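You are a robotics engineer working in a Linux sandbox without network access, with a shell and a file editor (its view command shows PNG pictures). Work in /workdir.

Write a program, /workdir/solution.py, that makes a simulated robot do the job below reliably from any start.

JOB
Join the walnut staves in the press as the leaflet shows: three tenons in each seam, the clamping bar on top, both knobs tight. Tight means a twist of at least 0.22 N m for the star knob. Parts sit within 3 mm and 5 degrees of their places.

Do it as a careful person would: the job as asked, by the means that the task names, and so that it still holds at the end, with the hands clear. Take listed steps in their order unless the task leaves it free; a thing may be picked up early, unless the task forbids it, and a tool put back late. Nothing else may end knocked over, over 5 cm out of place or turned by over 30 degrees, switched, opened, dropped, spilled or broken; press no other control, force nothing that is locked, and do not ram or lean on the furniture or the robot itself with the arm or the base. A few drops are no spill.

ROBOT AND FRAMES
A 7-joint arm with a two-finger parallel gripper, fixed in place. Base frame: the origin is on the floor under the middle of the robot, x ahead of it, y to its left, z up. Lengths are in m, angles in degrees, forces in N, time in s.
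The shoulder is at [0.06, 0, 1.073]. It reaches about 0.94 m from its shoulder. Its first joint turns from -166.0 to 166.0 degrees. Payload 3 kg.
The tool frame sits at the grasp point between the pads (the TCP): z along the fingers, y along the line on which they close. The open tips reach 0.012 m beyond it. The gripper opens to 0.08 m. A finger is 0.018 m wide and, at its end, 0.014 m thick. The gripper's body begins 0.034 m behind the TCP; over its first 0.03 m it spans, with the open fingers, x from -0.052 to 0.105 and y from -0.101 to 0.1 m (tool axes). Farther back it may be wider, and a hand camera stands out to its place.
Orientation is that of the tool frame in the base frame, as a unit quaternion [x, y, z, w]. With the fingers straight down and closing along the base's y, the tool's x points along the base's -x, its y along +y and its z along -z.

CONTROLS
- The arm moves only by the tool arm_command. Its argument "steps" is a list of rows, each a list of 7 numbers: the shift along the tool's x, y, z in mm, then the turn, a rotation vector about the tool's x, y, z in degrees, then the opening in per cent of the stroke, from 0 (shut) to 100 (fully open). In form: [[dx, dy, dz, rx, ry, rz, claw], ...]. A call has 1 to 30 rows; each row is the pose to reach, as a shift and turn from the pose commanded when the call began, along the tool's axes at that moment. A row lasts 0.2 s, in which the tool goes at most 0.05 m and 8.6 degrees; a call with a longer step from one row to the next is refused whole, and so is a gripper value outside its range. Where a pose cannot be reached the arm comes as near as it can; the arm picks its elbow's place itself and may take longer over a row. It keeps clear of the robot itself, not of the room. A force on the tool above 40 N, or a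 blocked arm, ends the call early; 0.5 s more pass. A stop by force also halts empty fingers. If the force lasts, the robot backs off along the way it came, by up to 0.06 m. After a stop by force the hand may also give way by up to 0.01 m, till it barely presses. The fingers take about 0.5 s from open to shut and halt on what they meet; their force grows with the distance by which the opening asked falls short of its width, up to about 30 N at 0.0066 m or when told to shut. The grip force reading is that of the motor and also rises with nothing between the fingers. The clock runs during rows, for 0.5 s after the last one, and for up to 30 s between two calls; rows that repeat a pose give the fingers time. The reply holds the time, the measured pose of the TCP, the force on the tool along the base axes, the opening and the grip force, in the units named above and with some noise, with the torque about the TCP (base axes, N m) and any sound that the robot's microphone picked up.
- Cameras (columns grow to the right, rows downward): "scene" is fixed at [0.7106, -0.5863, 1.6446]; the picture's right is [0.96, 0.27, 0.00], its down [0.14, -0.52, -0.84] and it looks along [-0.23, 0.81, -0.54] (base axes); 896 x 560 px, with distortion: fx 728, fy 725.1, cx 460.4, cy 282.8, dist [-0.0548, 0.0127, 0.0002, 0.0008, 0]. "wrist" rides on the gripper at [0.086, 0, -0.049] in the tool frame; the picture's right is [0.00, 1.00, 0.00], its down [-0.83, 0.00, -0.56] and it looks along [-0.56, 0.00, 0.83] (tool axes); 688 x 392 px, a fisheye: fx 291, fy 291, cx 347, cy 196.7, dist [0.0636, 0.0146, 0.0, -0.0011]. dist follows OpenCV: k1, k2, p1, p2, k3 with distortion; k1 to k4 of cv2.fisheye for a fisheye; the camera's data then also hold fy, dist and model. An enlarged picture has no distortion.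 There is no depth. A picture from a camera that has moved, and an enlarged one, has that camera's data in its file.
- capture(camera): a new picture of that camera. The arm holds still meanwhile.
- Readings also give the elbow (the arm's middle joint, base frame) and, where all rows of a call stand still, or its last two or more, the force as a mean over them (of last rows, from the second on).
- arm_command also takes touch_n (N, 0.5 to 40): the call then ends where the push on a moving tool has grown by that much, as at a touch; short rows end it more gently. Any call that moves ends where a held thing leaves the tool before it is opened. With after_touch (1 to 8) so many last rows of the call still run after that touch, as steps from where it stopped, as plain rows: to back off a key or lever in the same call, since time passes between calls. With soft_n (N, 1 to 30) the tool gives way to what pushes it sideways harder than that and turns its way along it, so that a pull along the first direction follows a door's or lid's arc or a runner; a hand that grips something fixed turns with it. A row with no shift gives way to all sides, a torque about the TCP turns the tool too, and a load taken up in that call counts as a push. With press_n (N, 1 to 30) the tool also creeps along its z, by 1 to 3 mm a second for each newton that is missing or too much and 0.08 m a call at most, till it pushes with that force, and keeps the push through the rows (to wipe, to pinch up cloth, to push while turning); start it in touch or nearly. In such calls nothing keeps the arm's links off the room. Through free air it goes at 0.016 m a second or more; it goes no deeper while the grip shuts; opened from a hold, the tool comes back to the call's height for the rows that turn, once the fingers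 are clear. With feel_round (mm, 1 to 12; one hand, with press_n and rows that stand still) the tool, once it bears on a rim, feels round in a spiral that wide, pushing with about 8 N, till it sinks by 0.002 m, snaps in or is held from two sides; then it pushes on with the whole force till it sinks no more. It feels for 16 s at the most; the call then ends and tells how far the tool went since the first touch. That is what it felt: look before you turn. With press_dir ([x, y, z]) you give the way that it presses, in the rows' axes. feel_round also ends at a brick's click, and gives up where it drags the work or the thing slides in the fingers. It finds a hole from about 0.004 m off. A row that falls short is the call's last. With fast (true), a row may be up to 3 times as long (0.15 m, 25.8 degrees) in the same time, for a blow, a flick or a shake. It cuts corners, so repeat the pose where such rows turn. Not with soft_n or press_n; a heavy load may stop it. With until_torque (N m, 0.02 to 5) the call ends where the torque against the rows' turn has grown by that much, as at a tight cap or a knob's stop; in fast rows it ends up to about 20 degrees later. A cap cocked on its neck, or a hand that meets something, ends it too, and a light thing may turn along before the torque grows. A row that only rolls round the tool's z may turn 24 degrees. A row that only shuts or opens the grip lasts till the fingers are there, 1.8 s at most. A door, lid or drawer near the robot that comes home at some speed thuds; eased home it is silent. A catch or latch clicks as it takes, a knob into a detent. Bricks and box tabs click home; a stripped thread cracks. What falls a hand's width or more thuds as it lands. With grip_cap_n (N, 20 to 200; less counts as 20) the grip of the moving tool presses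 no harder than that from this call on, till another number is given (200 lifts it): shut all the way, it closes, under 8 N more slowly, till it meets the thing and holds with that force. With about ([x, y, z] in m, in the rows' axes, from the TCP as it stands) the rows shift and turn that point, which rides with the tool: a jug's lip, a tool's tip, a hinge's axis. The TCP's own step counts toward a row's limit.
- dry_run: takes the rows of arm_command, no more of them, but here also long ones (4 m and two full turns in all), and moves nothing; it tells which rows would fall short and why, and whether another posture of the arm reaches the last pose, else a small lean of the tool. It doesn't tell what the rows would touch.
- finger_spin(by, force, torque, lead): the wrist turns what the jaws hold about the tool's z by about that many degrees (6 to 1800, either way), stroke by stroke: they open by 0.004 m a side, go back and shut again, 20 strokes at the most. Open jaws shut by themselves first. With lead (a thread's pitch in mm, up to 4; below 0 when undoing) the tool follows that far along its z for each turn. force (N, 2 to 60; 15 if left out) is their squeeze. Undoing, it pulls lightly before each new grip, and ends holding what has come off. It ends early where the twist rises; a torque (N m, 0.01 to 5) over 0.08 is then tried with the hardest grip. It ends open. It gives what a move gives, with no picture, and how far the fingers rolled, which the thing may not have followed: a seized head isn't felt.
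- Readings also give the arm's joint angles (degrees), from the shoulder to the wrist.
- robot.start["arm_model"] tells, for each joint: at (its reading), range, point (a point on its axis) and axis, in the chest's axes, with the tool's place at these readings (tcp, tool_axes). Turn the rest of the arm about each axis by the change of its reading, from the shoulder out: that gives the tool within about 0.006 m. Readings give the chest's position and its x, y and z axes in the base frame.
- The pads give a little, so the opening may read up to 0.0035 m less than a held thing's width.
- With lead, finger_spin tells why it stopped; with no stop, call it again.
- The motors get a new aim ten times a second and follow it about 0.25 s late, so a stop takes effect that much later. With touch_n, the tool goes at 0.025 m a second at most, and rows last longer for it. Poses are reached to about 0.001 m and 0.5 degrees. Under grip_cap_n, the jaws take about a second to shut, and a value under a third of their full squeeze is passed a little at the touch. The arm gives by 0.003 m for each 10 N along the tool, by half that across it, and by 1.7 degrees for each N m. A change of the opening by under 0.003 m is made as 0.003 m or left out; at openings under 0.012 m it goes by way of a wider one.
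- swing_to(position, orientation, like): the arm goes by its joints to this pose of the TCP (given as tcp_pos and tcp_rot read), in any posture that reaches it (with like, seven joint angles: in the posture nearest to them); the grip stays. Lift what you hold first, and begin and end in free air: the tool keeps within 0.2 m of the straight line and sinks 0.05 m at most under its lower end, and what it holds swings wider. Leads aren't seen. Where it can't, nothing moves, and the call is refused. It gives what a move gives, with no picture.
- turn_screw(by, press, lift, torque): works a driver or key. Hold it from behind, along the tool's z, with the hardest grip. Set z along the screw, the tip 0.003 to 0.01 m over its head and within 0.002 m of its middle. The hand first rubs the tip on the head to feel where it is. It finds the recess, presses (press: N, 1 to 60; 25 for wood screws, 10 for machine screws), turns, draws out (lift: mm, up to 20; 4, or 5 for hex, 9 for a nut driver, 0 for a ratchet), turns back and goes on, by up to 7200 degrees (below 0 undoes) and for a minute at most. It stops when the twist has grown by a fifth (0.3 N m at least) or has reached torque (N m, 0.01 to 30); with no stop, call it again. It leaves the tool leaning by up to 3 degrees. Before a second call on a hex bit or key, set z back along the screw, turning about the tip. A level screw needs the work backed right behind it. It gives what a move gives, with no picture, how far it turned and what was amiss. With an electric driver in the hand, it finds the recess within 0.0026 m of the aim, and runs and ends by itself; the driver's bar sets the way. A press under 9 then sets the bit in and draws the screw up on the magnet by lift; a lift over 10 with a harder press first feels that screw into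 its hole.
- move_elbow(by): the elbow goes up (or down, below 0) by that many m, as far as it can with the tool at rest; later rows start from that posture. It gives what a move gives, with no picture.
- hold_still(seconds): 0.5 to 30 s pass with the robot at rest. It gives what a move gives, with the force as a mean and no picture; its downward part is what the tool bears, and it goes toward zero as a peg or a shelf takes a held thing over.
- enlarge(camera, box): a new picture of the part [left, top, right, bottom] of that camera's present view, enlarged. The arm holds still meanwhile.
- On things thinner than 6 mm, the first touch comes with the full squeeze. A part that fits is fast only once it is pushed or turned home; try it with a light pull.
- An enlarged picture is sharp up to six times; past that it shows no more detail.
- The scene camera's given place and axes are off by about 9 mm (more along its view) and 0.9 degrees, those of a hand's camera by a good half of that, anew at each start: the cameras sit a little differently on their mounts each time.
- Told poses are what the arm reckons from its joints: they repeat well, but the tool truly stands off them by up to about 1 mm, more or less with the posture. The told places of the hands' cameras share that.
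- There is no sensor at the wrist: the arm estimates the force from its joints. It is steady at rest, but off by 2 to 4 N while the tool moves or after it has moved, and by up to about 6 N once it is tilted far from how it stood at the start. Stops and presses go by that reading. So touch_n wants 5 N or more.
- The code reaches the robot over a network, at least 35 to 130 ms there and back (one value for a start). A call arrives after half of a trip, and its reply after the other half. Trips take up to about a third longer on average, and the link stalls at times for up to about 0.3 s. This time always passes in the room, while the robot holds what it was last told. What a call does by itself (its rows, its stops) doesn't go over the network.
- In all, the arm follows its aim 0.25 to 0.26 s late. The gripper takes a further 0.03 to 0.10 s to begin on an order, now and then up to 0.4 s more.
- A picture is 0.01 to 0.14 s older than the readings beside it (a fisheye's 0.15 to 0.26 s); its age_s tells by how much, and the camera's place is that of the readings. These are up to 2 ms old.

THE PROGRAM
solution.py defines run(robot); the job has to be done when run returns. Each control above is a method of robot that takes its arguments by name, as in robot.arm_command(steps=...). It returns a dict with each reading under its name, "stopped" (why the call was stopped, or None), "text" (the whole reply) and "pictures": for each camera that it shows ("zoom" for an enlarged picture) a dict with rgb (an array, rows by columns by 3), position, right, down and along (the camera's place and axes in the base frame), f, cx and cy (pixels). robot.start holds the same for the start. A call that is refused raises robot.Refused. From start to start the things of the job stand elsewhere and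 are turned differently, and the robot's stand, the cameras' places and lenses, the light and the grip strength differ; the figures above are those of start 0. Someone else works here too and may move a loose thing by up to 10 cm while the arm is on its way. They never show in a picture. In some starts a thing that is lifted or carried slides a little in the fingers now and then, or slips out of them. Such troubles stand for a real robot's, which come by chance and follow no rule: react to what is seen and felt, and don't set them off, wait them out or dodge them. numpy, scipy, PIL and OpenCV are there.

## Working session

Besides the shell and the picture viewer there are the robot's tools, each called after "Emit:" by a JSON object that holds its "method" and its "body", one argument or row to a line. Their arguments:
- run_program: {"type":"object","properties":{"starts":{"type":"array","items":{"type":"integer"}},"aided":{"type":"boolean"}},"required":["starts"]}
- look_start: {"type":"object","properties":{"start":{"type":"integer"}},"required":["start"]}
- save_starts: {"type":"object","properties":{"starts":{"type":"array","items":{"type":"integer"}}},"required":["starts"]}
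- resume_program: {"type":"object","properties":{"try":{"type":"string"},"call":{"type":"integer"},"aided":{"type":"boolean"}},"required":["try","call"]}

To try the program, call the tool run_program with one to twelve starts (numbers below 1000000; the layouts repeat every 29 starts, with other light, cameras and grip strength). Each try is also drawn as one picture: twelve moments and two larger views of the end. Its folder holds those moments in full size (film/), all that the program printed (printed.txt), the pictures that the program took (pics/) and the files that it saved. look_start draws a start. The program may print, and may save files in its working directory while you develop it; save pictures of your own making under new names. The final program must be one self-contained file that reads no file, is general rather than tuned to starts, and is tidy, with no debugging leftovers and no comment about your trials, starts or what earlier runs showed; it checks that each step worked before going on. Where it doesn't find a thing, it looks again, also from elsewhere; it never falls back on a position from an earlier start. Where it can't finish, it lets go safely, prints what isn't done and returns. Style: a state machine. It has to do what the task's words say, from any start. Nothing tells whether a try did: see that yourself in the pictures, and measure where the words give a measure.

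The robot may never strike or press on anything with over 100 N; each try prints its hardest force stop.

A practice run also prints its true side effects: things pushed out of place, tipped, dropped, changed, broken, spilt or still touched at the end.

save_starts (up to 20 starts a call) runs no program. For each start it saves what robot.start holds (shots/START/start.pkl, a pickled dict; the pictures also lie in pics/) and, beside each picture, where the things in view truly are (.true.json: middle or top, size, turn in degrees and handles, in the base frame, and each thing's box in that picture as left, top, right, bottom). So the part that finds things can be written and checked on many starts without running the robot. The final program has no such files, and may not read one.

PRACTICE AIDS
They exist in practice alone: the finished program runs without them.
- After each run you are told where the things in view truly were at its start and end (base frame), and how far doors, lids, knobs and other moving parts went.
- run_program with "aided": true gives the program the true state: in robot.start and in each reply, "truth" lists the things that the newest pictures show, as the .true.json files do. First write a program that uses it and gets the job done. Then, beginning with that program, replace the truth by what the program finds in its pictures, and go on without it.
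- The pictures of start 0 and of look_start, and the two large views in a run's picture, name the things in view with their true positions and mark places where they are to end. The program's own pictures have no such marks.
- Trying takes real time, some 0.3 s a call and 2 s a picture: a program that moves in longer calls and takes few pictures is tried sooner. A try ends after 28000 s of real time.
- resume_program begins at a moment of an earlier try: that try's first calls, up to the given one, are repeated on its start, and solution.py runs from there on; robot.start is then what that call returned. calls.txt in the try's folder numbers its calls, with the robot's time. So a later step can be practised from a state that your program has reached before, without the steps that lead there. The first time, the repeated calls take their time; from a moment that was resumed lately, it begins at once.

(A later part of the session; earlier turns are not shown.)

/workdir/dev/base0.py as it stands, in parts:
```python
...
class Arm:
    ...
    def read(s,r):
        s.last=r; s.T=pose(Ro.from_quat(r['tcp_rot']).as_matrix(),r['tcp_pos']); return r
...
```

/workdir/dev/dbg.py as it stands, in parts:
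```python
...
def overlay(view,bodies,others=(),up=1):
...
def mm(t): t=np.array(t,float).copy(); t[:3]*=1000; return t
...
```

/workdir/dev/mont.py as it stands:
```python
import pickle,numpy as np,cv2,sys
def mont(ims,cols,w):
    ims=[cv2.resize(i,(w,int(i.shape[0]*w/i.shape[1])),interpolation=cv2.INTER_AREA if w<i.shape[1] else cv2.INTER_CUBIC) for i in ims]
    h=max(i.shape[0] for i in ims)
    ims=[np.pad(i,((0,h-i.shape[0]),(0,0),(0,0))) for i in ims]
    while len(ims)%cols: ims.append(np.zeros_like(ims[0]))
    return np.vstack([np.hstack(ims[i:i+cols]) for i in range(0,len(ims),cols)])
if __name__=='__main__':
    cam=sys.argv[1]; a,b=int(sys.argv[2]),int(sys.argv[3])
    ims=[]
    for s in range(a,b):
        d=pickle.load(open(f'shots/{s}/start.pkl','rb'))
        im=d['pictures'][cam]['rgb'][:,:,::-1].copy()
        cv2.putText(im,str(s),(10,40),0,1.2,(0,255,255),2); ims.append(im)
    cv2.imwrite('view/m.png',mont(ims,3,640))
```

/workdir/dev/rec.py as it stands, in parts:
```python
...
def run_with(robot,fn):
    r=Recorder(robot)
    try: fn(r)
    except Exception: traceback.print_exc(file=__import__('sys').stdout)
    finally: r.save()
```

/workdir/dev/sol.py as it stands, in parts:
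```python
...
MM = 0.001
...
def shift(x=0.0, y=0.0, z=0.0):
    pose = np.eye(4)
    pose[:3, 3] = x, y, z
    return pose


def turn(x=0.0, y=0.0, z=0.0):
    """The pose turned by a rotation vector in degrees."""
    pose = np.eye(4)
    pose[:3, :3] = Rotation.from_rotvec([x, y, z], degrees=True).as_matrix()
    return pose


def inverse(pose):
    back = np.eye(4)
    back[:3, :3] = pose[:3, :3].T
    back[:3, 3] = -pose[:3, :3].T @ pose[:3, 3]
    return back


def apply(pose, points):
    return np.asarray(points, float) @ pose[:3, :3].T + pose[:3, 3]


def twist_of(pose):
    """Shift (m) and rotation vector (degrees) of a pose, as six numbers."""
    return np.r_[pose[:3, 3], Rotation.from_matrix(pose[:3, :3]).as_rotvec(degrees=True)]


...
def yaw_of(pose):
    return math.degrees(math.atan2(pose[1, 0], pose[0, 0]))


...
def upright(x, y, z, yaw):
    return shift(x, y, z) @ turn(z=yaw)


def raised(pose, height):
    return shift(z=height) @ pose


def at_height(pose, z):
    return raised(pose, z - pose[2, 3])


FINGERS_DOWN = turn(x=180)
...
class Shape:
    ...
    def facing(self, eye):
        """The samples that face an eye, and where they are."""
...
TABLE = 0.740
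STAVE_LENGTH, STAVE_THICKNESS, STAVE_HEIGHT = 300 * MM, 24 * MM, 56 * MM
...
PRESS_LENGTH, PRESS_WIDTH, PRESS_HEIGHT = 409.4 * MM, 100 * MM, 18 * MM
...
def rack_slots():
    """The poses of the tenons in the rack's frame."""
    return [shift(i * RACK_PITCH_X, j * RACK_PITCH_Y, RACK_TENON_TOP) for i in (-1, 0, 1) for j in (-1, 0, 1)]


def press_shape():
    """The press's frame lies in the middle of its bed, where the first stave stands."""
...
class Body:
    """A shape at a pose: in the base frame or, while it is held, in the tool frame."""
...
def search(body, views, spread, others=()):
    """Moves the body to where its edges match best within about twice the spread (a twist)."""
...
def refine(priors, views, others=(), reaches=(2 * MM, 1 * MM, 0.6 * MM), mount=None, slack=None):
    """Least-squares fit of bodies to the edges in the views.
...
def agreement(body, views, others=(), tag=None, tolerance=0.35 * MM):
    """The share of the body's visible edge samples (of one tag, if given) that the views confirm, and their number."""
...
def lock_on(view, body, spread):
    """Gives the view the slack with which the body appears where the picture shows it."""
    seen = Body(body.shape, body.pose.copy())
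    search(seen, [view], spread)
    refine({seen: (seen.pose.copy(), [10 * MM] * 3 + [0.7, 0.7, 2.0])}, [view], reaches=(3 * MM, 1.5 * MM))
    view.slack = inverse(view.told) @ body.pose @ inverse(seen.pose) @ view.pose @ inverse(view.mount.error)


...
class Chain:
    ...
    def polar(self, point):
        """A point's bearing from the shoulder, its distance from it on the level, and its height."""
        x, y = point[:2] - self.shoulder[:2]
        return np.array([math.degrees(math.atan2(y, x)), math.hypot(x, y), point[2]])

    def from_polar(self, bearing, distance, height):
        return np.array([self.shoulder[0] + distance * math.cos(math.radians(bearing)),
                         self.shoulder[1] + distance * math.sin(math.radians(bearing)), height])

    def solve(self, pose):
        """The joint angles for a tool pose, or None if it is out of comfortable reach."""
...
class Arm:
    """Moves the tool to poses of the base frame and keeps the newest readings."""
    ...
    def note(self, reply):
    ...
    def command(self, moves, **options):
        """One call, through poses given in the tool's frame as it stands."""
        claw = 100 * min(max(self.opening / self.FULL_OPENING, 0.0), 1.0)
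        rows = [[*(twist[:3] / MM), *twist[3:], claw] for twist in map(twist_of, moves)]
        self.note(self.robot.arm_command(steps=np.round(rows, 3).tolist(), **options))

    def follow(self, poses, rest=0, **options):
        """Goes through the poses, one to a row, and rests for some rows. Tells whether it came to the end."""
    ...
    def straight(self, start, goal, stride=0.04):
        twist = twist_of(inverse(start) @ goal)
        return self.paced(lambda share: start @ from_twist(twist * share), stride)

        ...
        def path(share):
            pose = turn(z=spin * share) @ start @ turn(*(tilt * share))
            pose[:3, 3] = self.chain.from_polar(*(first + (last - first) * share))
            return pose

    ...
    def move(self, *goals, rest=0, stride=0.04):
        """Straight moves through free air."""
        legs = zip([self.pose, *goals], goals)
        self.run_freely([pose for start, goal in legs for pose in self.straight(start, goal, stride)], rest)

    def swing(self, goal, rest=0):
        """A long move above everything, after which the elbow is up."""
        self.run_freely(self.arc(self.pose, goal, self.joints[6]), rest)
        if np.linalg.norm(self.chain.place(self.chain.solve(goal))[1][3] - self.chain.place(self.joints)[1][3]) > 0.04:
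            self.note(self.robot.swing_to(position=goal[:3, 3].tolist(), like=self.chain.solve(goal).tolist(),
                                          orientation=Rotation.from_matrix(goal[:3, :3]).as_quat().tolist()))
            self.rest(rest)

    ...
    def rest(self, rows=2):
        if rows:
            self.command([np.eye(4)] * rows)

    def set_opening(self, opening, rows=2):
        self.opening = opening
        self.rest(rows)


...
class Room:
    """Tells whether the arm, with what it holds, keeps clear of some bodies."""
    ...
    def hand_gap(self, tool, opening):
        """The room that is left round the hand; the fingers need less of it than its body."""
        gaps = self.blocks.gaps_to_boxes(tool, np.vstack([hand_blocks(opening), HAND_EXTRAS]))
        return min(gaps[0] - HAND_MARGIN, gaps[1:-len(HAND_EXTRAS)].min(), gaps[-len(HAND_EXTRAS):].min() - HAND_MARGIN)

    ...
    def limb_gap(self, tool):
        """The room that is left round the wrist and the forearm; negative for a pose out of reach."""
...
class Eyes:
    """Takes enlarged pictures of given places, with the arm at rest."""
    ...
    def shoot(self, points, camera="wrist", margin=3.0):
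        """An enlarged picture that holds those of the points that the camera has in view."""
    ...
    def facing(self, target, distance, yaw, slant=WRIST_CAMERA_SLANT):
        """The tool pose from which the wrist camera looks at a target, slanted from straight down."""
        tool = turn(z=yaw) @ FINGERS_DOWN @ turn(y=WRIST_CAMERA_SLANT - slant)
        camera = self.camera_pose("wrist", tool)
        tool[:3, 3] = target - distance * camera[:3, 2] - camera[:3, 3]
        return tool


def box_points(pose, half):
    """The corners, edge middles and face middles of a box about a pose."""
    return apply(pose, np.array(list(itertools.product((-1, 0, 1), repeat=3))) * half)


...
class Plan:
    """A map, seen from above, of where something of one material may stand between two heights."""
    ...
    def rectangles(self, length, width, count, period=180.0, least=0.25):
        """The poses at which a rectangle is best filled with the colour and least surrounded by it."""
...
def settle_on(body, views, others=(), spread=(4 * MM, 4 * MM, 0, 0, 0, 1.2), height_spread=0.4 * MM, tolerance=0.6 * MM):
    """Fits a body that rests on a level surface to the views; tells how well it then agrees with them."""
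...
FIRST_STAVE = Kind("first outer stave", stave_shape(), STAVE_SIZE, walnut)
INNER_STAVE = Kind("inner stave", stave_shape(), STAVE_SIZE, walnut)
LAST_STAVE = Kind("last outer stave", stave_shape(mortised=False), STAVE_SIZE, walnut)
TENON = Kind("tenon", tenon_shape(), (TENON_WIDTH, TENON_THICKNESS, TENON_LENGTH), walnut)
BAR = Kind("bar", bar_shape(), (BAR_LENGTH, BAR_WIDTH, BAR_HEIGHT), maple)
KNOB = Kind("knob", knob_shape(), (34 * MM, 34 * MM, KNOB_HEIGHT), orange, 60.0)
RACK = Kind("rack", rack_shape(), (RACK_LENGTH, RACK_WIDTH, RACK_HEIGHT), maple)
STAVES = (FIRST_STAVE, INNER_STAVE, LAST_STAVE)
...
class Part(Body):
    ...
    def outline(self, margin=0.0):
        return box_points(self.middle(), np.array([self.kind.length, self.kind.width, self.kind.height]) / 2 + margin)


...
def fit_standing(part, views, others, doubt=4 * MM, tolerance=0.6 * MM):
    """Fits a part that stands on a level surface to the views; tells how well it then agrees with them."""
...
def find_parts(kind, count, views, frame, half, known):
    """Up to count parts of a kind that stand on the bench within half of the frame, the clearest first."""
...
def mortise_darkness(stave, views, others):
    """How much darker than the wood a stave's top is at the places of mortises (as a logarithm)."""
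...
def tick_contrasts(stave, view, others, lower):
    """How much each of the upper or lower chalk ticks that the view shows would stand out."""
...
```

```bash
cd /workdir; cat > dev/common.py <<'E'
from dbg import *
import time
SLACK=(0.3*MM,)*3+(0.03,)*3
HELD=(5*MM,0.5*MM,3*MM,1.0,2.0,1.0)
class X:
    def __init__(s,robot):
        s.robot=robot; s.arm=Arm(robot); s.eyes=Eyes(robot,s.arm); s.ch=s.arm.chain; s.built=[]; s.held=None
    def setup(s):
        arm,eyes,ch=s.arm,s.eyes,s.ch
        b0=ch.polar(arm.pose[:3,3])[0]; PRESS=press_shape(); press=None
        def station(b):
            c=ch.from_polar(b,0.64,TABLE)
            arm.swing(eyes.facing(c,0.55,b+180,28),rest=2)
            F=upright(*c,b)
            return F,eyes.shoot(box_points(F,(0.35,0.3,0)))
        for off in (0,-40,40,-80,80):
            F,v=station(b0+off)
            for pose in Plan([v],maple,F,(0.45,0.6),[TABLE+PRESS_HEIGHT],3*MM).rectangles(PRESS_LENGTH,PRESS_WIDTH,3):
                c=Body(PRESS,pose); q=settle_on(c,[v],spread=(6*MM,6*MM,3*MM,0.2,0.2,1.5),height_spread=5*MM,tolerance=1.5*MM)
                if q>0.7: press=c; break
            if press: break
        P=upright(*press.pose[:2,3],0.758,yaw_of(press.pose))
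        if (inverse(P)@np.r_[ch.shoulder,1])[1]>0: P=P@turn(z=180)
        press.pose=P.copy(); s.press=press
        bp=ch.polar(P[:3,3])[0]
        S=[station(bp+off)[1] for off in (40,-40,0)]; C=[]
        for rel in (90,180,270):
            arm.swing(P@shift(0,0,0.35)@turn(z=rel+90)@FINGERS_DOWN,rest=4)
            for e in (1,-1): C.append(eyes.shoot(box_points(P@shift(e*0.11),(0.1,0.055,0.01))))
        for v in [S[2]]+C: lock_on(v,press,(9*MM,9*MM,6*MM,0.4,0.4,0.8))
        refine({press:(P.copy(),(15*MM,15*MM,0.5*MM,0.05,0.05,2))},[S[2]]+C,reaches=(3*MM,1.5*MM,1*MM,0.6*MM),mount=eyes.mount['wrist'],slack=SLACK)
        known=[press]; F=press.pose@shift(0,0.067); s.parts={}
        for kind,n in ((LAST_STAVE,4),(RACK,1),(BAR,1),(KNOB,2)):
            parts=find_parts(kind,n,S,F,(0.62,0.34),known); known+=parts
        for p in known[1:]:
            oth=[k for k in known if k is not p]
            if p.kind is LAST_STAVE and mortise_darkness(p,S,oth)>0.25:
                p.kind,p.shape=INNER_STAVE,INNER_STAVE.shape; fit_standing(p,S,oth)
                if max(sum([tick_contrasts(p,v,oth,1) for v in S],[]))<0.04: p.kind=FIRST_STAVE
            if p.kind is RACK:
                best=[]
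                for a in (0,90):
                    r=Part(RACK,p.pose@turn(z=a)); ten=[Part(TENON,r.pose@k) for k in rack_slots()]
                    best.append((fit_standing(r,S,oth+ten,tolerance=MM),r.pose))
                print('rack',[b[0] for b in best]); p.pose=max(best,key=lambda b:b[0])[1]; s.rack=p
        s.loose=known[1:]+[Part(TENON,s.rack.pose@k) for k in rack_slots()]
        for p in known[1:]: print(p.kind.name,s.inP(p.pose))
    def save(s,name):
        pickle.dump(dict(P=s.press.pose,m=s.eyes.mount['wrist'].error,it=s.eyes.mount['wrist'].in_tool,loose=[(p.kind.name,p.pose) for p in s.loose],built=[(p.kind.name,p.pose) for p in s.built],op=s.arm.opening,start=s.robot.start['arm_model'],chain=s.ch,held=s.held and (s.held.kind.name,s.held.pose)),open(name,'wb'))
        print('SAVED',name,'after call',len(s.robot.calls))
    def load(s,name):
        d=pickle.load(open(name,'rb')); K={k.name:k for k in (*STAVES,TENON,BAR,KNOB,RACK)}
        s.press=Body(press_shape(),d['P']); s.eyes.mount['wrist'].error=d['m']; s.eyes.mount['wrist'].in_tool=d['it']
        s.loose=[Part(K[n],p) for n,p in d['loose']]; s.built=[Part(K[n],p) for n,p in d['built']]; s.arm.opening=d['op']
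        s.rack=[p for p in s.loose if p.kind is RACK][0]
        if d['held']: s.held=Part(K[d['held'][0]],d['held'][1]); s.held.held=True
    def inP(s,pose): return mm(twist_of(inverse(s.press.pose)@pose))
    def others(s,*w): return [b for b in [s.press,*s.loose,*s.built]+([s.held] if s.held else []) if b not in w]
    def say(s,tag):
        r=s.arm.reply; print(f"[{len(s.robot.calls)}] {tag}: P",s.inP(s.arm.pose)[:3],'F',np.round(s.press.pose[:3,:3].T@s.arm.force,1),'M',np.round(s.press.pose[:3,:3].T@r['moment'],2),'w',r['width'],r['grasp_force'],r['stopped'] or '', r.get('sound',''))
    def settle(s,goal,n=3,show=True):
        for k in range(n):
            e=twist_of(inverse(goal)@s.arm.pose)
            if show: print('    settle err',mm(e))
            if np.abs(e[:3]).max()<0.15*MM and np.abs(e[3:]).max()<0.13: break
            s.arm.follow([goal],rest=3)
        else:
            if show: print('    settle err',mm(twist_of(inverse(goal)@s.arm.pose)))
    def travel(s,goal,rest=3):
        arm=s.arm; Z=1.10
        def hub(p):
            q=at_height(p,max(Z,p[2,3]))
            while s.ch.solve(q) is None:
                b,d,h=s.ch.polar(q[:3,3]); q[:3,3]=s.ch.from_polar(b,d-0.02,h)
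            return q
        arm.move(hub(arm.pose)); arm.swing(hub(goal)); arm.move(goal,rest=rest)
    def choose(s,cands):
        c=[g for g in cands if s.ch.solve(g) is not None]
        return c[0]
    def pick(s,part,grip,opening,lean=np.eye(4),look=0.09,lift=0.07):
        arm,eyes=s.arm,s.eyes
        s.travel(raised(part.pose@grip,look)); arm.set_opening(opening,3)
        for h in (look,0.035):
            if h!=look: arm.move(raised(part.pose@grip@lean,h),rest=3)
            v=eyes.shoot(part.outline(0.008)); old=part.pose.copy()
            q=fit_standing(part,[v],s.others(part),doubt=3*MM if h==look else 1*MM); print('look',round(q,2),mm(twist_of(inverse(old)@part.pose)))
        goal=part.pose@grip@lean
        s.settle(raised(goal,0.03),1,False)
        arm.follow(arm.straight(arm.pose,goal,0.005),rest=2,touch_n=8); s.say('down')
        print('    err',mm(twist_of(inverse(goal)@arm.pose)))
        arm.set_opening(0,1); s.say('shut'); arm.rest(2); s.say('shut')
        part.pose=inverse(arm.pose@inverse(lean))@part.pose; part.held=True; s.loose.remove(part); s.held=part
        print('    expected in hand',mm(twist_of(grip@part.pose)))
        arm.move(raised(arm.pose,lift),rest=2,stride=0.02); s.say('lifted')
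        s.in_hand(grip)
    def in_hand(s,grip,extra=None):
        part=s.held; v=s.eyes.shoot(apply(s.arm.pose,part.outline(0.003) if part.kind in (TENON,KNOB) else box_points(shift(0.01,0,part.pose[2,3]),(0.06,0.016,0))))
        search(part,[v],(1.5*MM,0.3*MM,1*MM,0.3,0.5,0.3)); refine({part:(part.pose.copy(),HELD)},[v])
        print('    in hand',mm(twist_of(grip@part.pose)),agreement(part,[v])); cv2.imwrite(f'hand{len(s.robot.calls)}.png',overlay(v,[part]))
    def seat(s,target,hover,push=20):
        arm=s.arm; part=s.held; goal=target@inverse(part.pose)
        arm.move(raised(goal,hover),rest=3); s.settle(raised(goal,hover))
        arm.follow(arm.straight(arm.pose,raised(goal,-0.003),0.003),rest=2,touch_n=8); s.say('touch'); print('    vs goal',mm(twist_of(inverse(goal)@arm.pose)))
        arm.command([np.eye(4)]*8,press_n=push); s.say('press'); print('    vs goal',mm(twist_of(inverse(goal)@arm.pose)), arm.reply['text'][:200])
    def release(s,opening,up=0.05):
        arm=s.arm; part=s.held
        arm.set_opening(opening,3); s.say('open')
        part.pose=s.target; part.held=False; s.held=None; s.built.append(part)
        arm.move(raised(arm.pose,up),rest=3)
        v=s.eyes.shoot(part.outline(0.005)); search(part,[v],(1*MM,1*MM,1*MM,0.3,0.3,0.3),s.others(part)); refine({part:(part.pose.copy(),(3*MM,3*MM,3*MM,0.5,0.5,1))},[v],s.others(part))
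        print('    placed',s.inP(part.pose),agreement(part,[v],s.others(part))); cv2.imwrite(f'placed{len(s.robot.calls)}.png',overlay(v,[part],s.others(part)))
    def grip_for(s,part,depth):
        c=[shift(z=-depth)@turn(z=a)@FINGERS_DOWN for a in (0,180)]
        return min(c,key=lambda g:s.ch.polar(apply(part.pose@g,[0.05,0,0]))[1] if s.ch.solve(part.pose@g) is not None else 9)
    def facing_centre(s,target,x):
        c=[target@turn(z=a) for a in (0,180)]
        return min(c,key=lambda t:abs(apply(inverse(s.press.pose)@t@inverse(s.held.pose),[0.1,0,0])[0]-x))
    def stave(s,kind,level):
        part=[p for p in s.loose if p.kind is kind][0]; grip=s.grip_for(part,0.015)
        s.pick(part,grip,0.042)
        if level==0: T=s.press.pose@shift(z=STAVE_HEIGHT)
        else:
            lower=[p for p in s.built if p.kind in STAVES][-1]; T=lower.pose@shift(z=STAVE_HEIGHT)
        s.target=T=s.facing_centre(T,-0.1)
        s.travel(raised(T@inverse(part.pose),0.035)); s.in_hand(grip); s.seat(T,0.026); s.release(0.042,0.08)
    def tenon(s,x):
        part=[p for p in s.loose if p.kind is TENON][0]; grip=s.grip_for(part,0.004)
        s.pick(part,grip,0.02,look=0.06,lift=0.04)
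        lower=[p for p in s.built if p.kind in STAVES][-1]
        T=min((lower.pose@shift(k,0,0.02) for k in (-0.1,0,0.1)),key=lambda t:abs(s.inP(t)[0]/1000-x))
        T=s.facing_centre(T,0.0 if x else -0.1); rel=inverse(lower.pose)@T
        s.travel(raised(T@inverse(part.pose),0.03)); s.in_hand(grip)
        v=s.eyes.shoot(box_points(T@shift(z=-0.02),(0.05,0.02,0.02))); old=lower.pose.copy()
        refine({lower:(lower.pose.copy(),(1*MM,1*MM,0.5*MM,0.1,0.1,0.2))},[v],s.others(lower)); print('    lower moved',mm(twist_of(inverse(old)@lower.pose)),agreement(lower,[v],s.others(lower)))
        cv2.imwrite(f'aim{len(s.robot.calls)}.png',overlay(v,[lower,part],s.others(lower)))
        s.target=T=lower.pose@rel
        s.seat(T,0.024,15); s.release(0.02,0.04)
E
cat > dev/exp2.py <<'E'
from common import *
def main(robot):
    s=X(robot); s.setup(); s.save('s0.pkl')
    s.stave(FIRST_STAVE,0); s.save('s1.pkl')
    for x in (-0.1,0,0.1): s.tenon(x)
    s.save('s2.pkl')
    s.stave(INNER_STAVE,1); s.save('s3.pkl')
E
cat > solution.py <<'E'
import sys; sys.path.insert(0,'/workdir/dev')
import rec, exp2
def run(robot): rec.run_with(robot,exp2.main)
E
```

```text
(no output)
```

Emit:
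{"method": "run_program", "body": {
  "starts": [2]
}}

```text
start 2: the program ran to its end; ended at 276 s after 161 calls; force stops 0; side effects: none; picture: runs/009_start2/film.png
truly, at the start (base frame, m): outer walnut stave middle [0.146, 0.58, 0.768], turned -130.0 degrees; small loose tenon middle [0.595, 0.166, 0.772], turned -41.0 degrees; small loose tenon middle [0.626, 0.202, 0.772], turned -41.0 degrees; small loose tenon middle [0.658, 0.239, 0.772], turned -41.0 degrees; inner walnut stave middle [0.032, 0.674, 0.768], turned 51.0 degrees; small loose tenon middle [0.627, 0.139, 0.772], turned -41.0 degrees; small loose tenon middle [0.658, 0.175, 0.772], turned -41.0 degrees; small loose tenon middle [0.689, 0.211, 0.772], turned -41.0 degrees; inner walnut stave middle [0.558, 0.25, 0.768], turned 43.0 degrees; small loose tenon middle [0.659, 0.111, 0.772], turned -41.0 degrees; small loose tenon middle [0.69, 0.148, 0.772], turned -41.0 degrees; small loose tenon middle [0.721, 0.184, 0.772], turned -41.0 degrees; outer walnut stave middle [0.099, 0.631, 0.768], turned 46.0 degrees; maple clamping bar middle [0.288, 0.35, 0.751], turned -48.0 degrees; star knob middle [0.17, 0.355, 0.751], turned 113.0 degrees; star knob middle [0.488, 0.079, 0.751], turned -58.0 degrees
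truly, at the end (base frame, m): outer walnut stave middle [0.355, 0.441, 0.786], turned 135.0 degrees; inner walnut stave middle [0.355, 0.441, 0.842], turned -45.0 degrees; small loose tenon middle [0.627, 0.139, 0.772], turned -41.0 degrees; small loose tenon middle [0.658, 0.175, 0.772], turned -41.0 degrees; small loose tenon middle [0.689, 0.211, 0.772], turned -41.0 degrees; inner walnut stave middle [0.558, 0.25, 0.768], turned 43.0 degrees; small loose tenon middle [0.659, 0.111, 0.772], turned -41.0 degrees; small loose tenon middle [0.69, 0.148, 0.772], turned -41.0 degrees; small loose tenon middle [0.721, 0.184, 0.772], turned -41.0 degrees; outer walnut stave middle [0.099, 0.631, 0.768], turned 46.0 degrees; maple clamping bar middle [0.288, 0.35, 0.751], turned -48.0 degrees; star knob middle [0.17, 0.355, 0.751], turned 113.0 degrees; star knob middle [0.488, 0.079, 0.751], turned -58.0 degrees; leaflet middle [0.31, 0.827, 0.873], turned -40.0 degrees; tenon holder middle [0.658, 0.175, 0.752], turned -41.0 degrees
anded pose now lies on the row's line, as far along as the tool got 
    vs goal [-0.506 -0.185  0.752  0.021  0.531 -0.106]
[131] press: P [99.98   0.419 70.4  ] F [-0.9 -4.8 14.5] M [-0.08  0.06  0.05] w 0.0074 20.8  
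    vs goal [-0.577  0.311  1.049 -0.172  0.362 -0.105] time_s: 225.5
tcp_pos: [0.4258, 0.3702, 0.8284]
tcp_rot: [0.38, 0.925, -0.001, -0.001]
force: [-5.0, -3.8, 16.5]
mean force: [-4.04, -2.8, 14.45]
moment: [-0.01, 0.1, 0.05]
width: 0.0074
grasp_force: 
[132] open: P [99.98   0.278 70.6  ] F [ 0.  -0.  -0.4] M [0.07 0.13 0.03] w 0.0194 0.1  
    placed [99.306 -0.04  74.58   0.027 -0.03  -0.25 ] (np.float64(0.989010989010989), np.int64(91))
SAVED s2.pkl after call 134
look 1.0 [-1.062 -0.057 -0.619 -0.002  0.048 -0.111]
look 1.0 [ 0.291  0.202 -0.452 -0.003 -0.104  0.021]
[144] down: P [-393.149  -64.364   21.784] F [ 0.2  0.1 -0.2] M [-0.05  0.09  0.12] w 0.0415 0.2  
    err [ 0.452  0.058 -0.018 -0.274  0.103 -0.256]
[145] shut: P [-393.079  -64.293   21.784] F [ 0.2  0.1 -0.1] M [-0.04  0.08  0.09] w 0.024 20.7  
[146] shut: P [-393.008  -64.364   21.784] F [ 0.3  0.2 -0.1] M [-0.04  0.07  0.13] w 0.024 21.2  
    expected in hand [ 0.454  0.113 -0.019 -0.121 -0.048 -0.256]
[147] lifted: P [-392.674  -64.27    91.584] F [ 1.1 -0.7 -3.6] M [ 0.13  0.23 -0.09] w 0.024 20.9  
    in hand [ 0.302  0.181 -0.162  0.012 -0.197 -0.109] (np.float64(1.0), np.int64(74))
    in hand [ 0.414  0.161 -0.333 -0.043  0.029 -0.028] (np.float64(0.9864864864864865), np.int64(74))
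    settle err [-0.653 -0.313 -0.079 -0.165 -0.073  0.373]
    settle err [ 0.62   0.253 -0.579 -0.166 -0.073 -0.094]
    settle err [ 0.833  0.181  0.221 -0.166 -0.073 -0.094]
    settle err [-0.794 -0.456  0.621  0.389  0.069 -0.094]
[157] touch: P [-0.436  0.328 96.172] F [ 0.8 -2.3  2.9] M [-0.06  0.01  0.04] w 0.024 21.0  
    vs goal [-0.582  0.323  0.022  0.028  0.095  0.012]
[158] press: P [-0.578  0.752 96.072] F [ 1.8 -7.2 16.9] M [-0.23  0.17  0.16] w 0.024 21.0  
    vs goal [-0.44   0.747  0.123  0.072  0.201  0.012] time_s: 272.0
tcp_pos: [0.355, 0.4416, 0.8541]
tcp_rot: [0.383, 0.924, 0.001, -0.001]
force: [-4.1, -6.9, 19.0]
mean force: [-3.81, -6.39, 16.88]
moment: [-0.04, 0.28, 0.16]
width: 0.024
grasp_force: 
[159] open: P [-1.003  1.176 96.072] F [ 0.1 -0.6 -0.6] M [0.12 0.09 0.09] w 0.042 0.0  
    placed [ -0.676   0.522 111.405   0.205   0.091   0.002] (np.float64(1.0), np.int64(154))
SAVED s3.pkl after call 161
real 285s, of that in calls 275s, 161 calls
```

```bash
cd /workdir; grep -v '^\(tcp_\|force\|mean force\|moment\|width\|grasp\)' runs/009_start2/printed.txt | cut -c1-260 | head -90
```

```text
rack [np.float64(0.7851002865329513), np.float64(0.6733128834355828)]
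inner stave [-393.037  -63.129   37.836    0.067    0.13    95.818]
inner stave [277.824   9.632  37.33   -0.03   -0.052  88.229]
last outer stave [-315.78   -46.478   38.006    0.048    0.078   90.817]
first outer stave [-246.729  -48.05    38.066    0.111    0.072   94.79 ]
rack [400.766  27.307   6.023   0.071  -0.065   4.327]
bar [  15.858 -110.661    3.617   -0.008   -0.021  177.032]
knob [ 348.197 -160.838    5.029    0.001   -0.     -11.467]
knob [ -70.943 -190.319    5.081   -0.001    0.      38.286]
SAVED s0.pkl after call 25
look 1.0 [-1.69  -0.201 -0.728 -0.003  0.055 -0.144]
look 1.0 [ 0.135 -0.165 -0.443 -0.003 -0.08   0.01 ]
[34] down: P [-246.792  -50.218   21.32 ] F [-0.2  1.3 -0.2] M [-0.19  0.09  0.12] w 0.042 0.2  
    err [ 0.615  0.577  0.573  0.017  0.026 -0.096]
[35] shut: P [-246.721  -50.147   21.32 ] F [ 0.1  1.2 -0. ] M [-0.29  0.11  0.05] w 0.024 20.9  
[36] shut: P [-246.721  -50.147   21.32 ] F [0.1 1.2 0. ] M [0.04 0.12 0.05] w 0.024 20.9  
    expected in hand [ 0.543 -0.507  0.573  0.017 -0.026 -0.096]
[37] lifted: P [-246.105  -49.911   91.72 ] F [-0.3 -0.1 -2. ] M [ 0.   -0.   -0.03] w 0.024 20.6  
    in hand [ 0.477  0.134  0.429  0.059 -0.187 -0.053] (np.float64(1.0), np.int64(76))
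    in hand [ 0.436  0.122  0.38   0.073 -0.18  -0.048] (np.float64(1.0), np.int64(76))
    settle err [-0.419  0.098  0.248 -0.054 -0.196 -0.087]
    settle err [ 0.289 -0.468  0.051  0.164  0.334  0.381]
    settle err [ 0.219  0.592 -0.15  -0.01  -0.09  -0.087]
    settle err [-0.349 -0.114  0.548 -0.01  -0.09  -0.087]
[47] touch: P [-0.844 -0.116 39.372] F [ 1.   0.8 -0.6] M [-0.11  0.33  0.25] w 0.024 20.6  
    vs goal [ 0.356  0.028  1.251 -0.054 -0.196 -0.087]
[48] press: P [-1.056 -0.328 38.572] F [ 1.8 -5.3 16. ] M [-0.28  0.23  0.13] w 0.024 21.4  
    vs goal [ 0.565 -0.184  2.052 -0.116 -0.046  0.019] time_s: 90.6
[49] open: P [-1.481  0.237 38.772] F [ 0.1  1.  -1.5] M [-0.06  0.2   0.1 ] w 0.042 0.1  
    placed [-0.608 -0.33  55.37   0.071 -0.002  0.019] (np.float64(1.0), np.int64(154))
SAVED s1.pkl after call 51
look 0.93 [ 0.155 -0.328  0.036 -0.005  0.001 -0.375]
look 0.95 [-0.133 -0.27  -0.165 -0.002  0.006  0.306]
[60] down: P [362.919 -24.505  29.381] F [-1.1  0.9  0.8] M [-0.12 -0.01  0.19] w 0.0199 0.0  
    err [-0.11  -0.483  0.406  0.082  0.046  0.313]
[61] shut: P [362.989 -24.434  29.481] F [-1.1  0.9  0.8] M [-0.11 -0.01  0.21] w 0.0074 21.1  
[62] shut: P [362.919 -24.505  29.481] F [-1.1  0.9  0.9] M [-0.1  -0.01  0.19] w 0.0074 21.2  
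    expected in hand [-0.116  0.476  0.307  0.082 -0.046  0.313]
[63] lifted: P [362.695 -23.856  69.881] F [ 0.1  0.8 -2. ] M [-0.06  0.16 -0.05] w 0.0074 21.2  
    in hand [ 0.771  0.12  -0.581 -0.003 -0.045 -0.125] (np.float64(0.9855072463768116), np.int64(69))
    in hand [ 0.544  0.129 -0.448  0.185  0.114  0.149] (np.float64(0.9855072463768116), np.int64(69))
    lower moved [ 0.381 -0.404 -0.424  0.001 -0.027  0.047] (np.float64(0.9696969696969697), np.int64(66))
    settle err [ 0.06  -0.598 -0.198 -0.02   0.119  0.038]
    settle err [ 0.06  -0.598 -0.198 -0.02   0.119  0.038]
    settle err [ 0.205  0.534  0.096  0.254 -0.118  0.038]
    settle err [ 0.134  0.464  0.097 -0.02   0.119  0.038]
[75] touch: P [-99.848  -0.204  70.545] F [ 1.1 -1.   3.6] M [0.04 0.19 0.17] w 0.0074 21.0  
    vs goal [-0.15  -0.522  0.802 -0.02   0.119  0.038]
[76] press: P [-100.343    0.149   70.244] F [ 2.7 -4.5 14.1] M [-0.04  0.13  0.2 ] w 0.0074 20.7  
    vs goal [-0.645 -0.873  1.105  0.086  0.075  0.038] time_s: 137.1
[77] open: P [-100.839    0.926   70.344] F [ 0.2 -0.1 -0.8] M [0.14 0.07 0.11] w 0.0194 0.1  
    placed [-99.911  -0.327  75.107   0.025  -0.551 179.483] (np.float64(0.967741935483871), np.int64(93))
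look 0.95 [ 0.131 -0.284 -0.05   0.001  0.003 -0.355]
look 0.91 [ 0.098 -0.092 -0.097 -0.001  0.005  0.085]
[89] down: P [359.123  23.928  29.964] F [-1.1  1.9 -0.3] M [-0.26  0.01  0.02] w 0.0194 0.0  
    err [ 0.231  0.177 -0.137  0.263 -0.143  0.219]
[90] shut: P [359.123  23.504  29.964] F [-1.1  2.1 -0.3] M [-0.24  0.01 -0.  ] w 0.0074 21.5  
[91] shut: P [359.194  23.433  29.964] F [-1.1  2.3 -0.3] M [-0.24  0.01 -0.  ] w 0.0074 21.1  
    expected in hand [ 0.204  0.304 -0.137  0.263  0.143  0.219]
[92] lifted: P [358.688  23.375  69.064] F [-0.5 -0.3 -1.2] M [-0.06  0.16 -0.09] w 0.0074 21.5  
    in hand [ 0.772  0.097 -0.836  0.266  0.172 -0.198] (np.float64(0.9710144927536232), np.int64(69))
    in hand [ 0.508  0.104 -0.713  0.278  0.213 -0.189] (np.float64(0.9710144927536232), np.int64(69))
    lower moved [-0.393  0.606 -0.152 -0.    -0.008 -0.108] (np.float64(0.9852941176470589), np.int64(68))
    settle err [ 0.292  0.024  0.033 -0.319 -0.084  0.119]
    settle err [ 0.01   0.166  0.234  0.384  0.12  -0.394]
    settle err [-0.061  0.095  0.235 -0.038  0.295  0.118]
    settle err [ 0.148 -0.12  -0.666  0.211 -0.303  0.118]
[103] touch: P [-0.782 -0.035 70.772] F [1.3 0.2 5.2] M [-0.12  0.18  0.14] w 0.0074 20.9  
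    vs goal [-0.342  0.237  0.735 -0.319 -0.084  0.119]
[104] press: P [-0.995  0.319 70.672] F [ 2.6 -3.2 14.5] M [-0.18  0.16  0.14] w 0.0074 20.5  
    vs goal [-0.13   0.592  0.833 -0.425 -0.041  0.119] time_s: 183.2
[105] open: P [-0.853  0.177 70.772] F [ 1.5  1.6 -0.3] M [-0.19  0.22  0.13] w 0.0194 0.1  
    placed [-0.748 -0.183 74.407  0.032  0.128 -0.157] (np.float64(0.967032967032967), np.int64(91))
look 0.94 [ 0.207  0.25  -0.009 -0.003  0.003 -0.425]
look 0.94 [-0.274 -0.268 -0.096 -0.005  0.004  0.134]
[116] down: P [356.105  71.584  30.548] F [ 0.8 -0.5 -2.3] M [0.16 0.1  0.07] w 0.0194 0.1  
    err [-0.655 -0.13  -0.622  0.12   0.153  0.092]
[117] shut: P [355.187  70.947  29.948] F [ 0.8 -0.6 -2. ] M [0.19 0.18 0.01] w 0.0074 20.8  
[118] shut: P [355.186  71.088  29.948] F [ 0.6 -0.7 -2. ] M [0.2  0.18 0.02] w 0.0074 21.1  
    expected in hand [ 0.307  0.561 -0.024 -0.001  0.169  0.091]
[119] lifted: P [355.316  71.667  69.547] F [ 0.3  1.7 -2.2] M [-0.06  0.01 -0.09] w 0.0074 21.1  
    in hand [ 0.397  0.081 -0.751  0.573  0.242 -0.007] (np.float64(0.9710144927536232), np.int64(69))
    in hand [ 0.024  0.073 -0.522  0.411  0.279 -0.273] (np.float64(0.9565217391304348), np.int64(69))
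    lower moved [ 0.036  0.335  0.065 -0.    -0.001  0.056] (np.float64(0.9848484848484849), np.int64(66))
    settle err [-0.298 -0.26  -0.049 -0.152  0.108  0.257]
    settle err [ 0.406  0.45  -0.157  0.357  0.144 -0.256]
    settle err [ 0.056 -0.33  -0.15   0.077 -0.237 -0.21 ]
    settle err [-0.299  0.023 -0.051 -0.302  0.045  0.257]
[130] touch: P [99.91  -0.076 70.7  ] F [-0.9 -1.5  5.6] M [0.03 0.1  0.08] w 0.0074 21.1 stopped in row 14: the force on the tool changed by as much as was asked; the commanded pose now lies on the row's line, as far along as the tool got 
    vs goal [-0.506 -0.185  0.752  0.021  0.531 -0.106]
```

View /workdir/runs/009_start2/film.png

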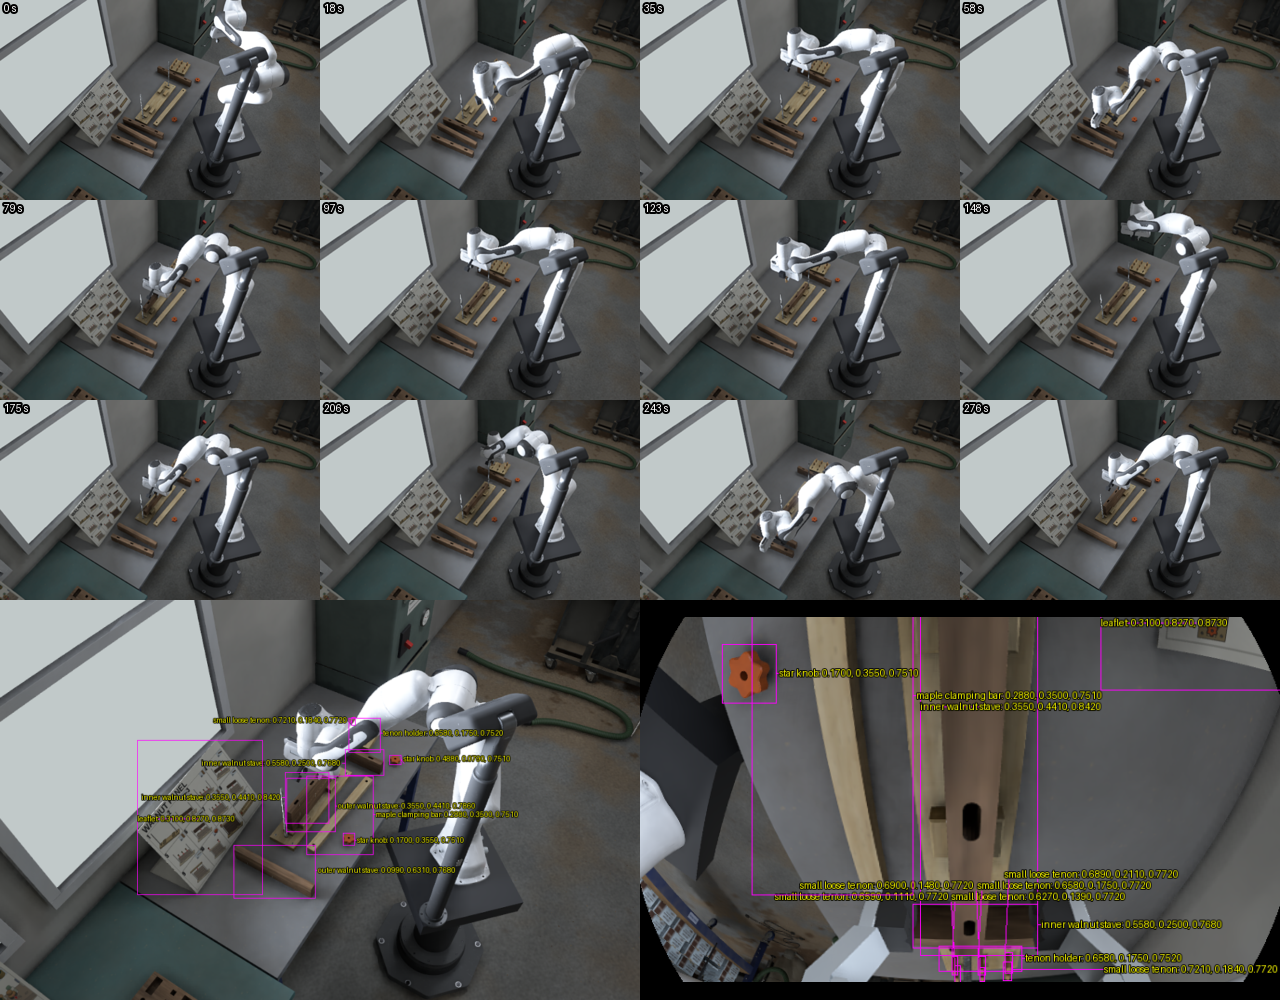

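```bash
cd /workdir
cat >> dev/common.py <<'E'
def resume(robot,folder,name):
    now=robot.start; robot.start=pickle.load(open(folder+'/rec.pkl','rb'))[0]
    if 'arm_model' not in robot.start: raise SystemExit('need original start')
    s=X(robot); s.arm.note(now); s.load(name); return s
E
cat > dev/exp2.py <<'E'
from common import *
def main(robot):
    s=resume(robot,'/workdir/runs/009_start2','/workdir/runs/009_start2/s3.pkl'); arm=s.arm; P=s.press.pose
    # drag the bar by its right end
    bar=[p for p in s.loose if p.kind is BAR][0]
    if s.inP(bar.pose@shift(0.1))[0]<s.inP(bar.pose)[0]: bar.pose=bar.pose@turn(z=180)
    grip=shift(0.18,0,-0.008)@turn(z=180)@FINGERS_DOWN@turn(y=20)
    room=Room(s.ch,s.others(bar)); print('gaps',room.hand_gap(bar.pose@grip,0.045),room.limb_gap(bar.pose@grip))
    s.pick(bar,grip,0.045,lift=0.002)
    arm.move(P@shift(0,-0.035,0)@inverse(P)@arm.pose,rest=2,stride=0.01); s.say('dragged'); s.in_hand(grip)
    arm.move(raised(arm.pose,0.02),rest=2,stride=0.01); s.say('lifted end'); s.in_hand(grip)
    arm.move(raised(arm.pose,-0.021),rest=2,stride=0.01); s.say('down')
    bar.pose=arm.pose@inverse(grip); bar.held=False; s.held=None; s.loose.append(bar)
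    arm.set_opening(0.045,3); arm.move(raised(arm.pose,0.08),rest=2)
    v=s.eyes.shoot(bar.outline(0.01)); print(fit_standing(bar,[v],s.others(bar)),s.inP(bar.pose))
    for x in (-0.1,0,0.1): s.tenon(x)
    s.stave(INNER_STAVE,2)
    for x in (-0.1,0,0.1): s.tenon(x)
    s.save('s4.pkl')
    part=[p for p in s.loose if p.kind is LAST_STAVE][0]; grip=s.grip_for(part,0.015)
    lean=min((turn(x=a) for a in (18,-18)),key=lambda l:s.ch.polar(apply(part.pose@grip@l,[0,0,-0.2]))[1])
    s.pick(part,grip,0.046,lean=lean)
    lower=[p for p in s.built if p.kind in STAVES][-1]
    s.target=T=s.facing_centre(lower.pose@shift(z=STAVE_HEIGHT),-0.1)
    s.travel(raised(T@inverse(part.pose),0.035)); s.in_hand(grip); s.seat(T,0.026); s.release(0.042,0.08)
    s.save('s5.pkl')
    grip=s.grip_for(bar,0.007); room=Room(s.ch,s.others(bar)); print('gaps',room.hand_gap(bar.pose@grip,0.045),room.limb_gap(bar.pose@grip))
    s.pick(bar,grip,0.045)
    s.target=T=s.facing_centre(at_height(P,part.pose[2,3]+BAR_HEIGHT),-0.1)
    s.travel(raised(T@inverse(bar.pose),0.05)); s.in_hand(grip)
    s.eyes.shoot(box_points(P@shift(0,0,0.27),(0.2,0.02,0.03)),'scene')
    s.seat(T,0.045); s.release(0.045,0.08)
    s.save('s6.pkl')
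E
sed -i "s/print('    vs goal',mm(twist_of(inverse(goal)@arm.pose)), arm.reply\['text'\]\[:200\])/print('    vs goal',mm(twist_of(inverse(goal)@arm.pose)))/; s/s.settle(raised(goal,hover))$/s.settle(raised(goal,hover),1,False)/; s/r\['stopped'\] or ''/(r['stopped'] or '')[:40]/" dev/common.py
```

```text
(no output)
```

Emit:
{"method": "resume_program", "body": {
  "try": "009_start2",
  "call": 161
}}

```text
start 2: the program ran to its end; ended at 303 s after 19 calls; force stops 1, the hardest at 40 N; side effects: pn caul is still touched; picture: runs/010_start2/film.png
truly, at the start (base frame, m): outer walnut stave middle [0.146, 0.58, 0.768], turned -130.0 degrees; small loose tenon middle [0.595, 0.166, 0.772], turned -41.0 degrees; small loose tenon middle [0.626, 0.202, 0.772], turned -41.0 degrees; small loose tenon middle [0.658, 0.239, 0.772], turned -41.0 degrees; inner walnut stave middle [0.032, 0.674, 0.768], turned 51.0 degrees; small loose tenon middle [0.627, 0.139, 0.772], turned -41.0 degrees; small loose tenon middle [0.658, 0.175, 0.772], turned -41.0 degrees; small loose tenon middle [0.689, 0.211, 0.772], turned -41.0 degrees; inner walnut stave middle [0.558, 0.25, 0.768], turned 43.0 degrees; small loose tenon middle [0.659, 0.111, 0.772], turned -41.0 degrees; small loose tenon middle [0.69, 0.148, 0.772], turned -41.0 degrees; small loose tenon middle [0.721, 0.184, 0.772], turned -41.0 degrees; outer walnut stave middle [0.099, 0.631, 0.768], turned 46.0 degrees; maple clamping bar middle [0.288, 0.35, 0.751], turned -48.0 degrees; star knob middle [0.17, 0.355, 0.751], turned 113.0 degrees; star knob middle [0.488, 0.079, 0.751], turned -58.0 degrees
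truly, at the end (base frame, m): outer walnut stave middle [0.355, 0.441, 0.786], turned 135.0 degrees; inner walnut stave middle [0.355, 0.441, 0.842], turned -45.0 degrees; small loose tenon middle [0.689, 0.211, 0.772], turned -41.0 degrees; inner walnut stave middle [0.56, 0.249, 0.768], turned 44.0 degrees; small loose tenon middle [0.69, 0.148, 0.772], turned -41.0 degrees; small loose tenon middle [0.721, 0.184, 0.772], turned -41.0 degrees; outer walnut stave middle [0.099, 0.631, 0.768], turned 46.0 degrees; maple clamping bar middle [0.264, 0.327, 0.751], turned -48.0 degrees; star knob middle [0.17, 0.355, 0.751], turned 113.0 degrees; tenon holder middle [0.658, 0.175, 0.752], turned -41.0 degrees
gaps -0.007407286390311047 0.02480588523615529
look 0.65 [ 0.068 -0.303  0.238  0.001 -0.026 -0.035]
look 0.61 [-0.233  0.136 -0.263  0.     0.025 -0.06 ]
[10] down: P [ 195.58  -120.001   -3.534] F [-0.5  0.5  2. ] M [-0.3   0.13  0.2 ] w 0.0451 0.4  
    err [ 0.172  0.444 -0.847 -0.136 -0.168  0.412]
[11] shut: P [ 195.226 -119.93    -3.435] F [-0.1  1.9  0.9] M [-0.09  0.08  0.21] w 0.0319 20.7  
[12] shut: P [ 195.226 -119.93    -3.435] F [0.  2.1 0.9] M [-0.1   0.04  0.22] w 0.0319 20.7  
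    expected in hand [ 0.229 -1.493 -1.101  0.087 -0.046  0.314]
[13] lifted: P [ 194.943 -120.072   -2.935] F [-0.6  1.4 -3.2] M [-0.16  0.01  0.2 ] w 0.0319 21.1  
    in hand [ 0.412 -1.097 -1.763  0.157 -0.187  0.401] (np.float64(1.0), np.int64(22))
[15] dragged: P [ 195.12  -155.003   -2.823] F [-1.   2.5 -2.3] M [-0.16  0.17  0.14] w 0.0319 21.1  
    in hand [ 1.163 -0.34  -1.858  0.317 -0.213  0.169] (np.float64(1.0), np.int64(22))
[17] lifted end: P [ 195.185 -155.491   16.977] F [-1.2  1.6 -3.5] M [-0.1  -0.16  0.02] w 0.0319 21.1  
    in hand [ 1.494 -0.67  -5.408  0.265 -0.779  0.344] (np.float64(0.9166666666666666), np.int64(24))
Traceback (most recent call last):
  File "/workdir/dev/rec.py", line 52, in run_with
    try: fn(r)
         ~~^^^
  File "/workdir/dev/exp2.py", line 12, in main
    arm.move(raised(arm.pose,-0.021),rest=2,stride=0.01); s.say('down')
    ~~~~~~~~^^^^^^^^^^^^^^^^^^^^^^^^^^^^^^^^^^^^^^^^^^^^
  File "/workdir/dev/sol.py", line 748, in move
    self.run_freely([pose for start, goal in legs for pose in self.straight(start, goal, stride)], rest)
    ~~~~~~~~~~~~~~~^^^^^^^^^^^^^^^^^^^^^^^^^^^^^^^^^^^^^^^^^^^^^^^^^^^^^^^^^^^^^^^^^^^^^^^^^^^^^^^^^^^^^
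  File "/workdir/dev/sol.py", line 760, in run_freely
    raise Trouble(f"the arm was stopped: {self.stopped}")
sol.Trouble: the arm was stopped: stopped in row 7: the force on the tool passed its limit at 40 N (the readings are from after the stop); the commanded pose is now the measured one
real 30s, of that in calls 29s, 19 calls
```

```bash
cd /workdir; python3 - <<'E'
p='dev/exp2.py'; t=open(p).read()
t=t.replace("""    arm.move(raised(arm.pose,0.02),rest=2,stride=0.01); s.say('lifted end'); s.in_hand(grip)
    arm.move(raised(arm.pose,-0.021),rest=2,stride=0.01); s.say('down')
""","")
t=t.replace("grip=shift(0.18,0,-0.008)@turn(z=180)@FINGERS_DOWN@turn(y=20)","grip=shift(0.185,0,-0.006)@turn(z=180)@FINGERS_DOWN@turn(y=5)")
open(p,'w').write(t)
E
```

```text
(no output)
```

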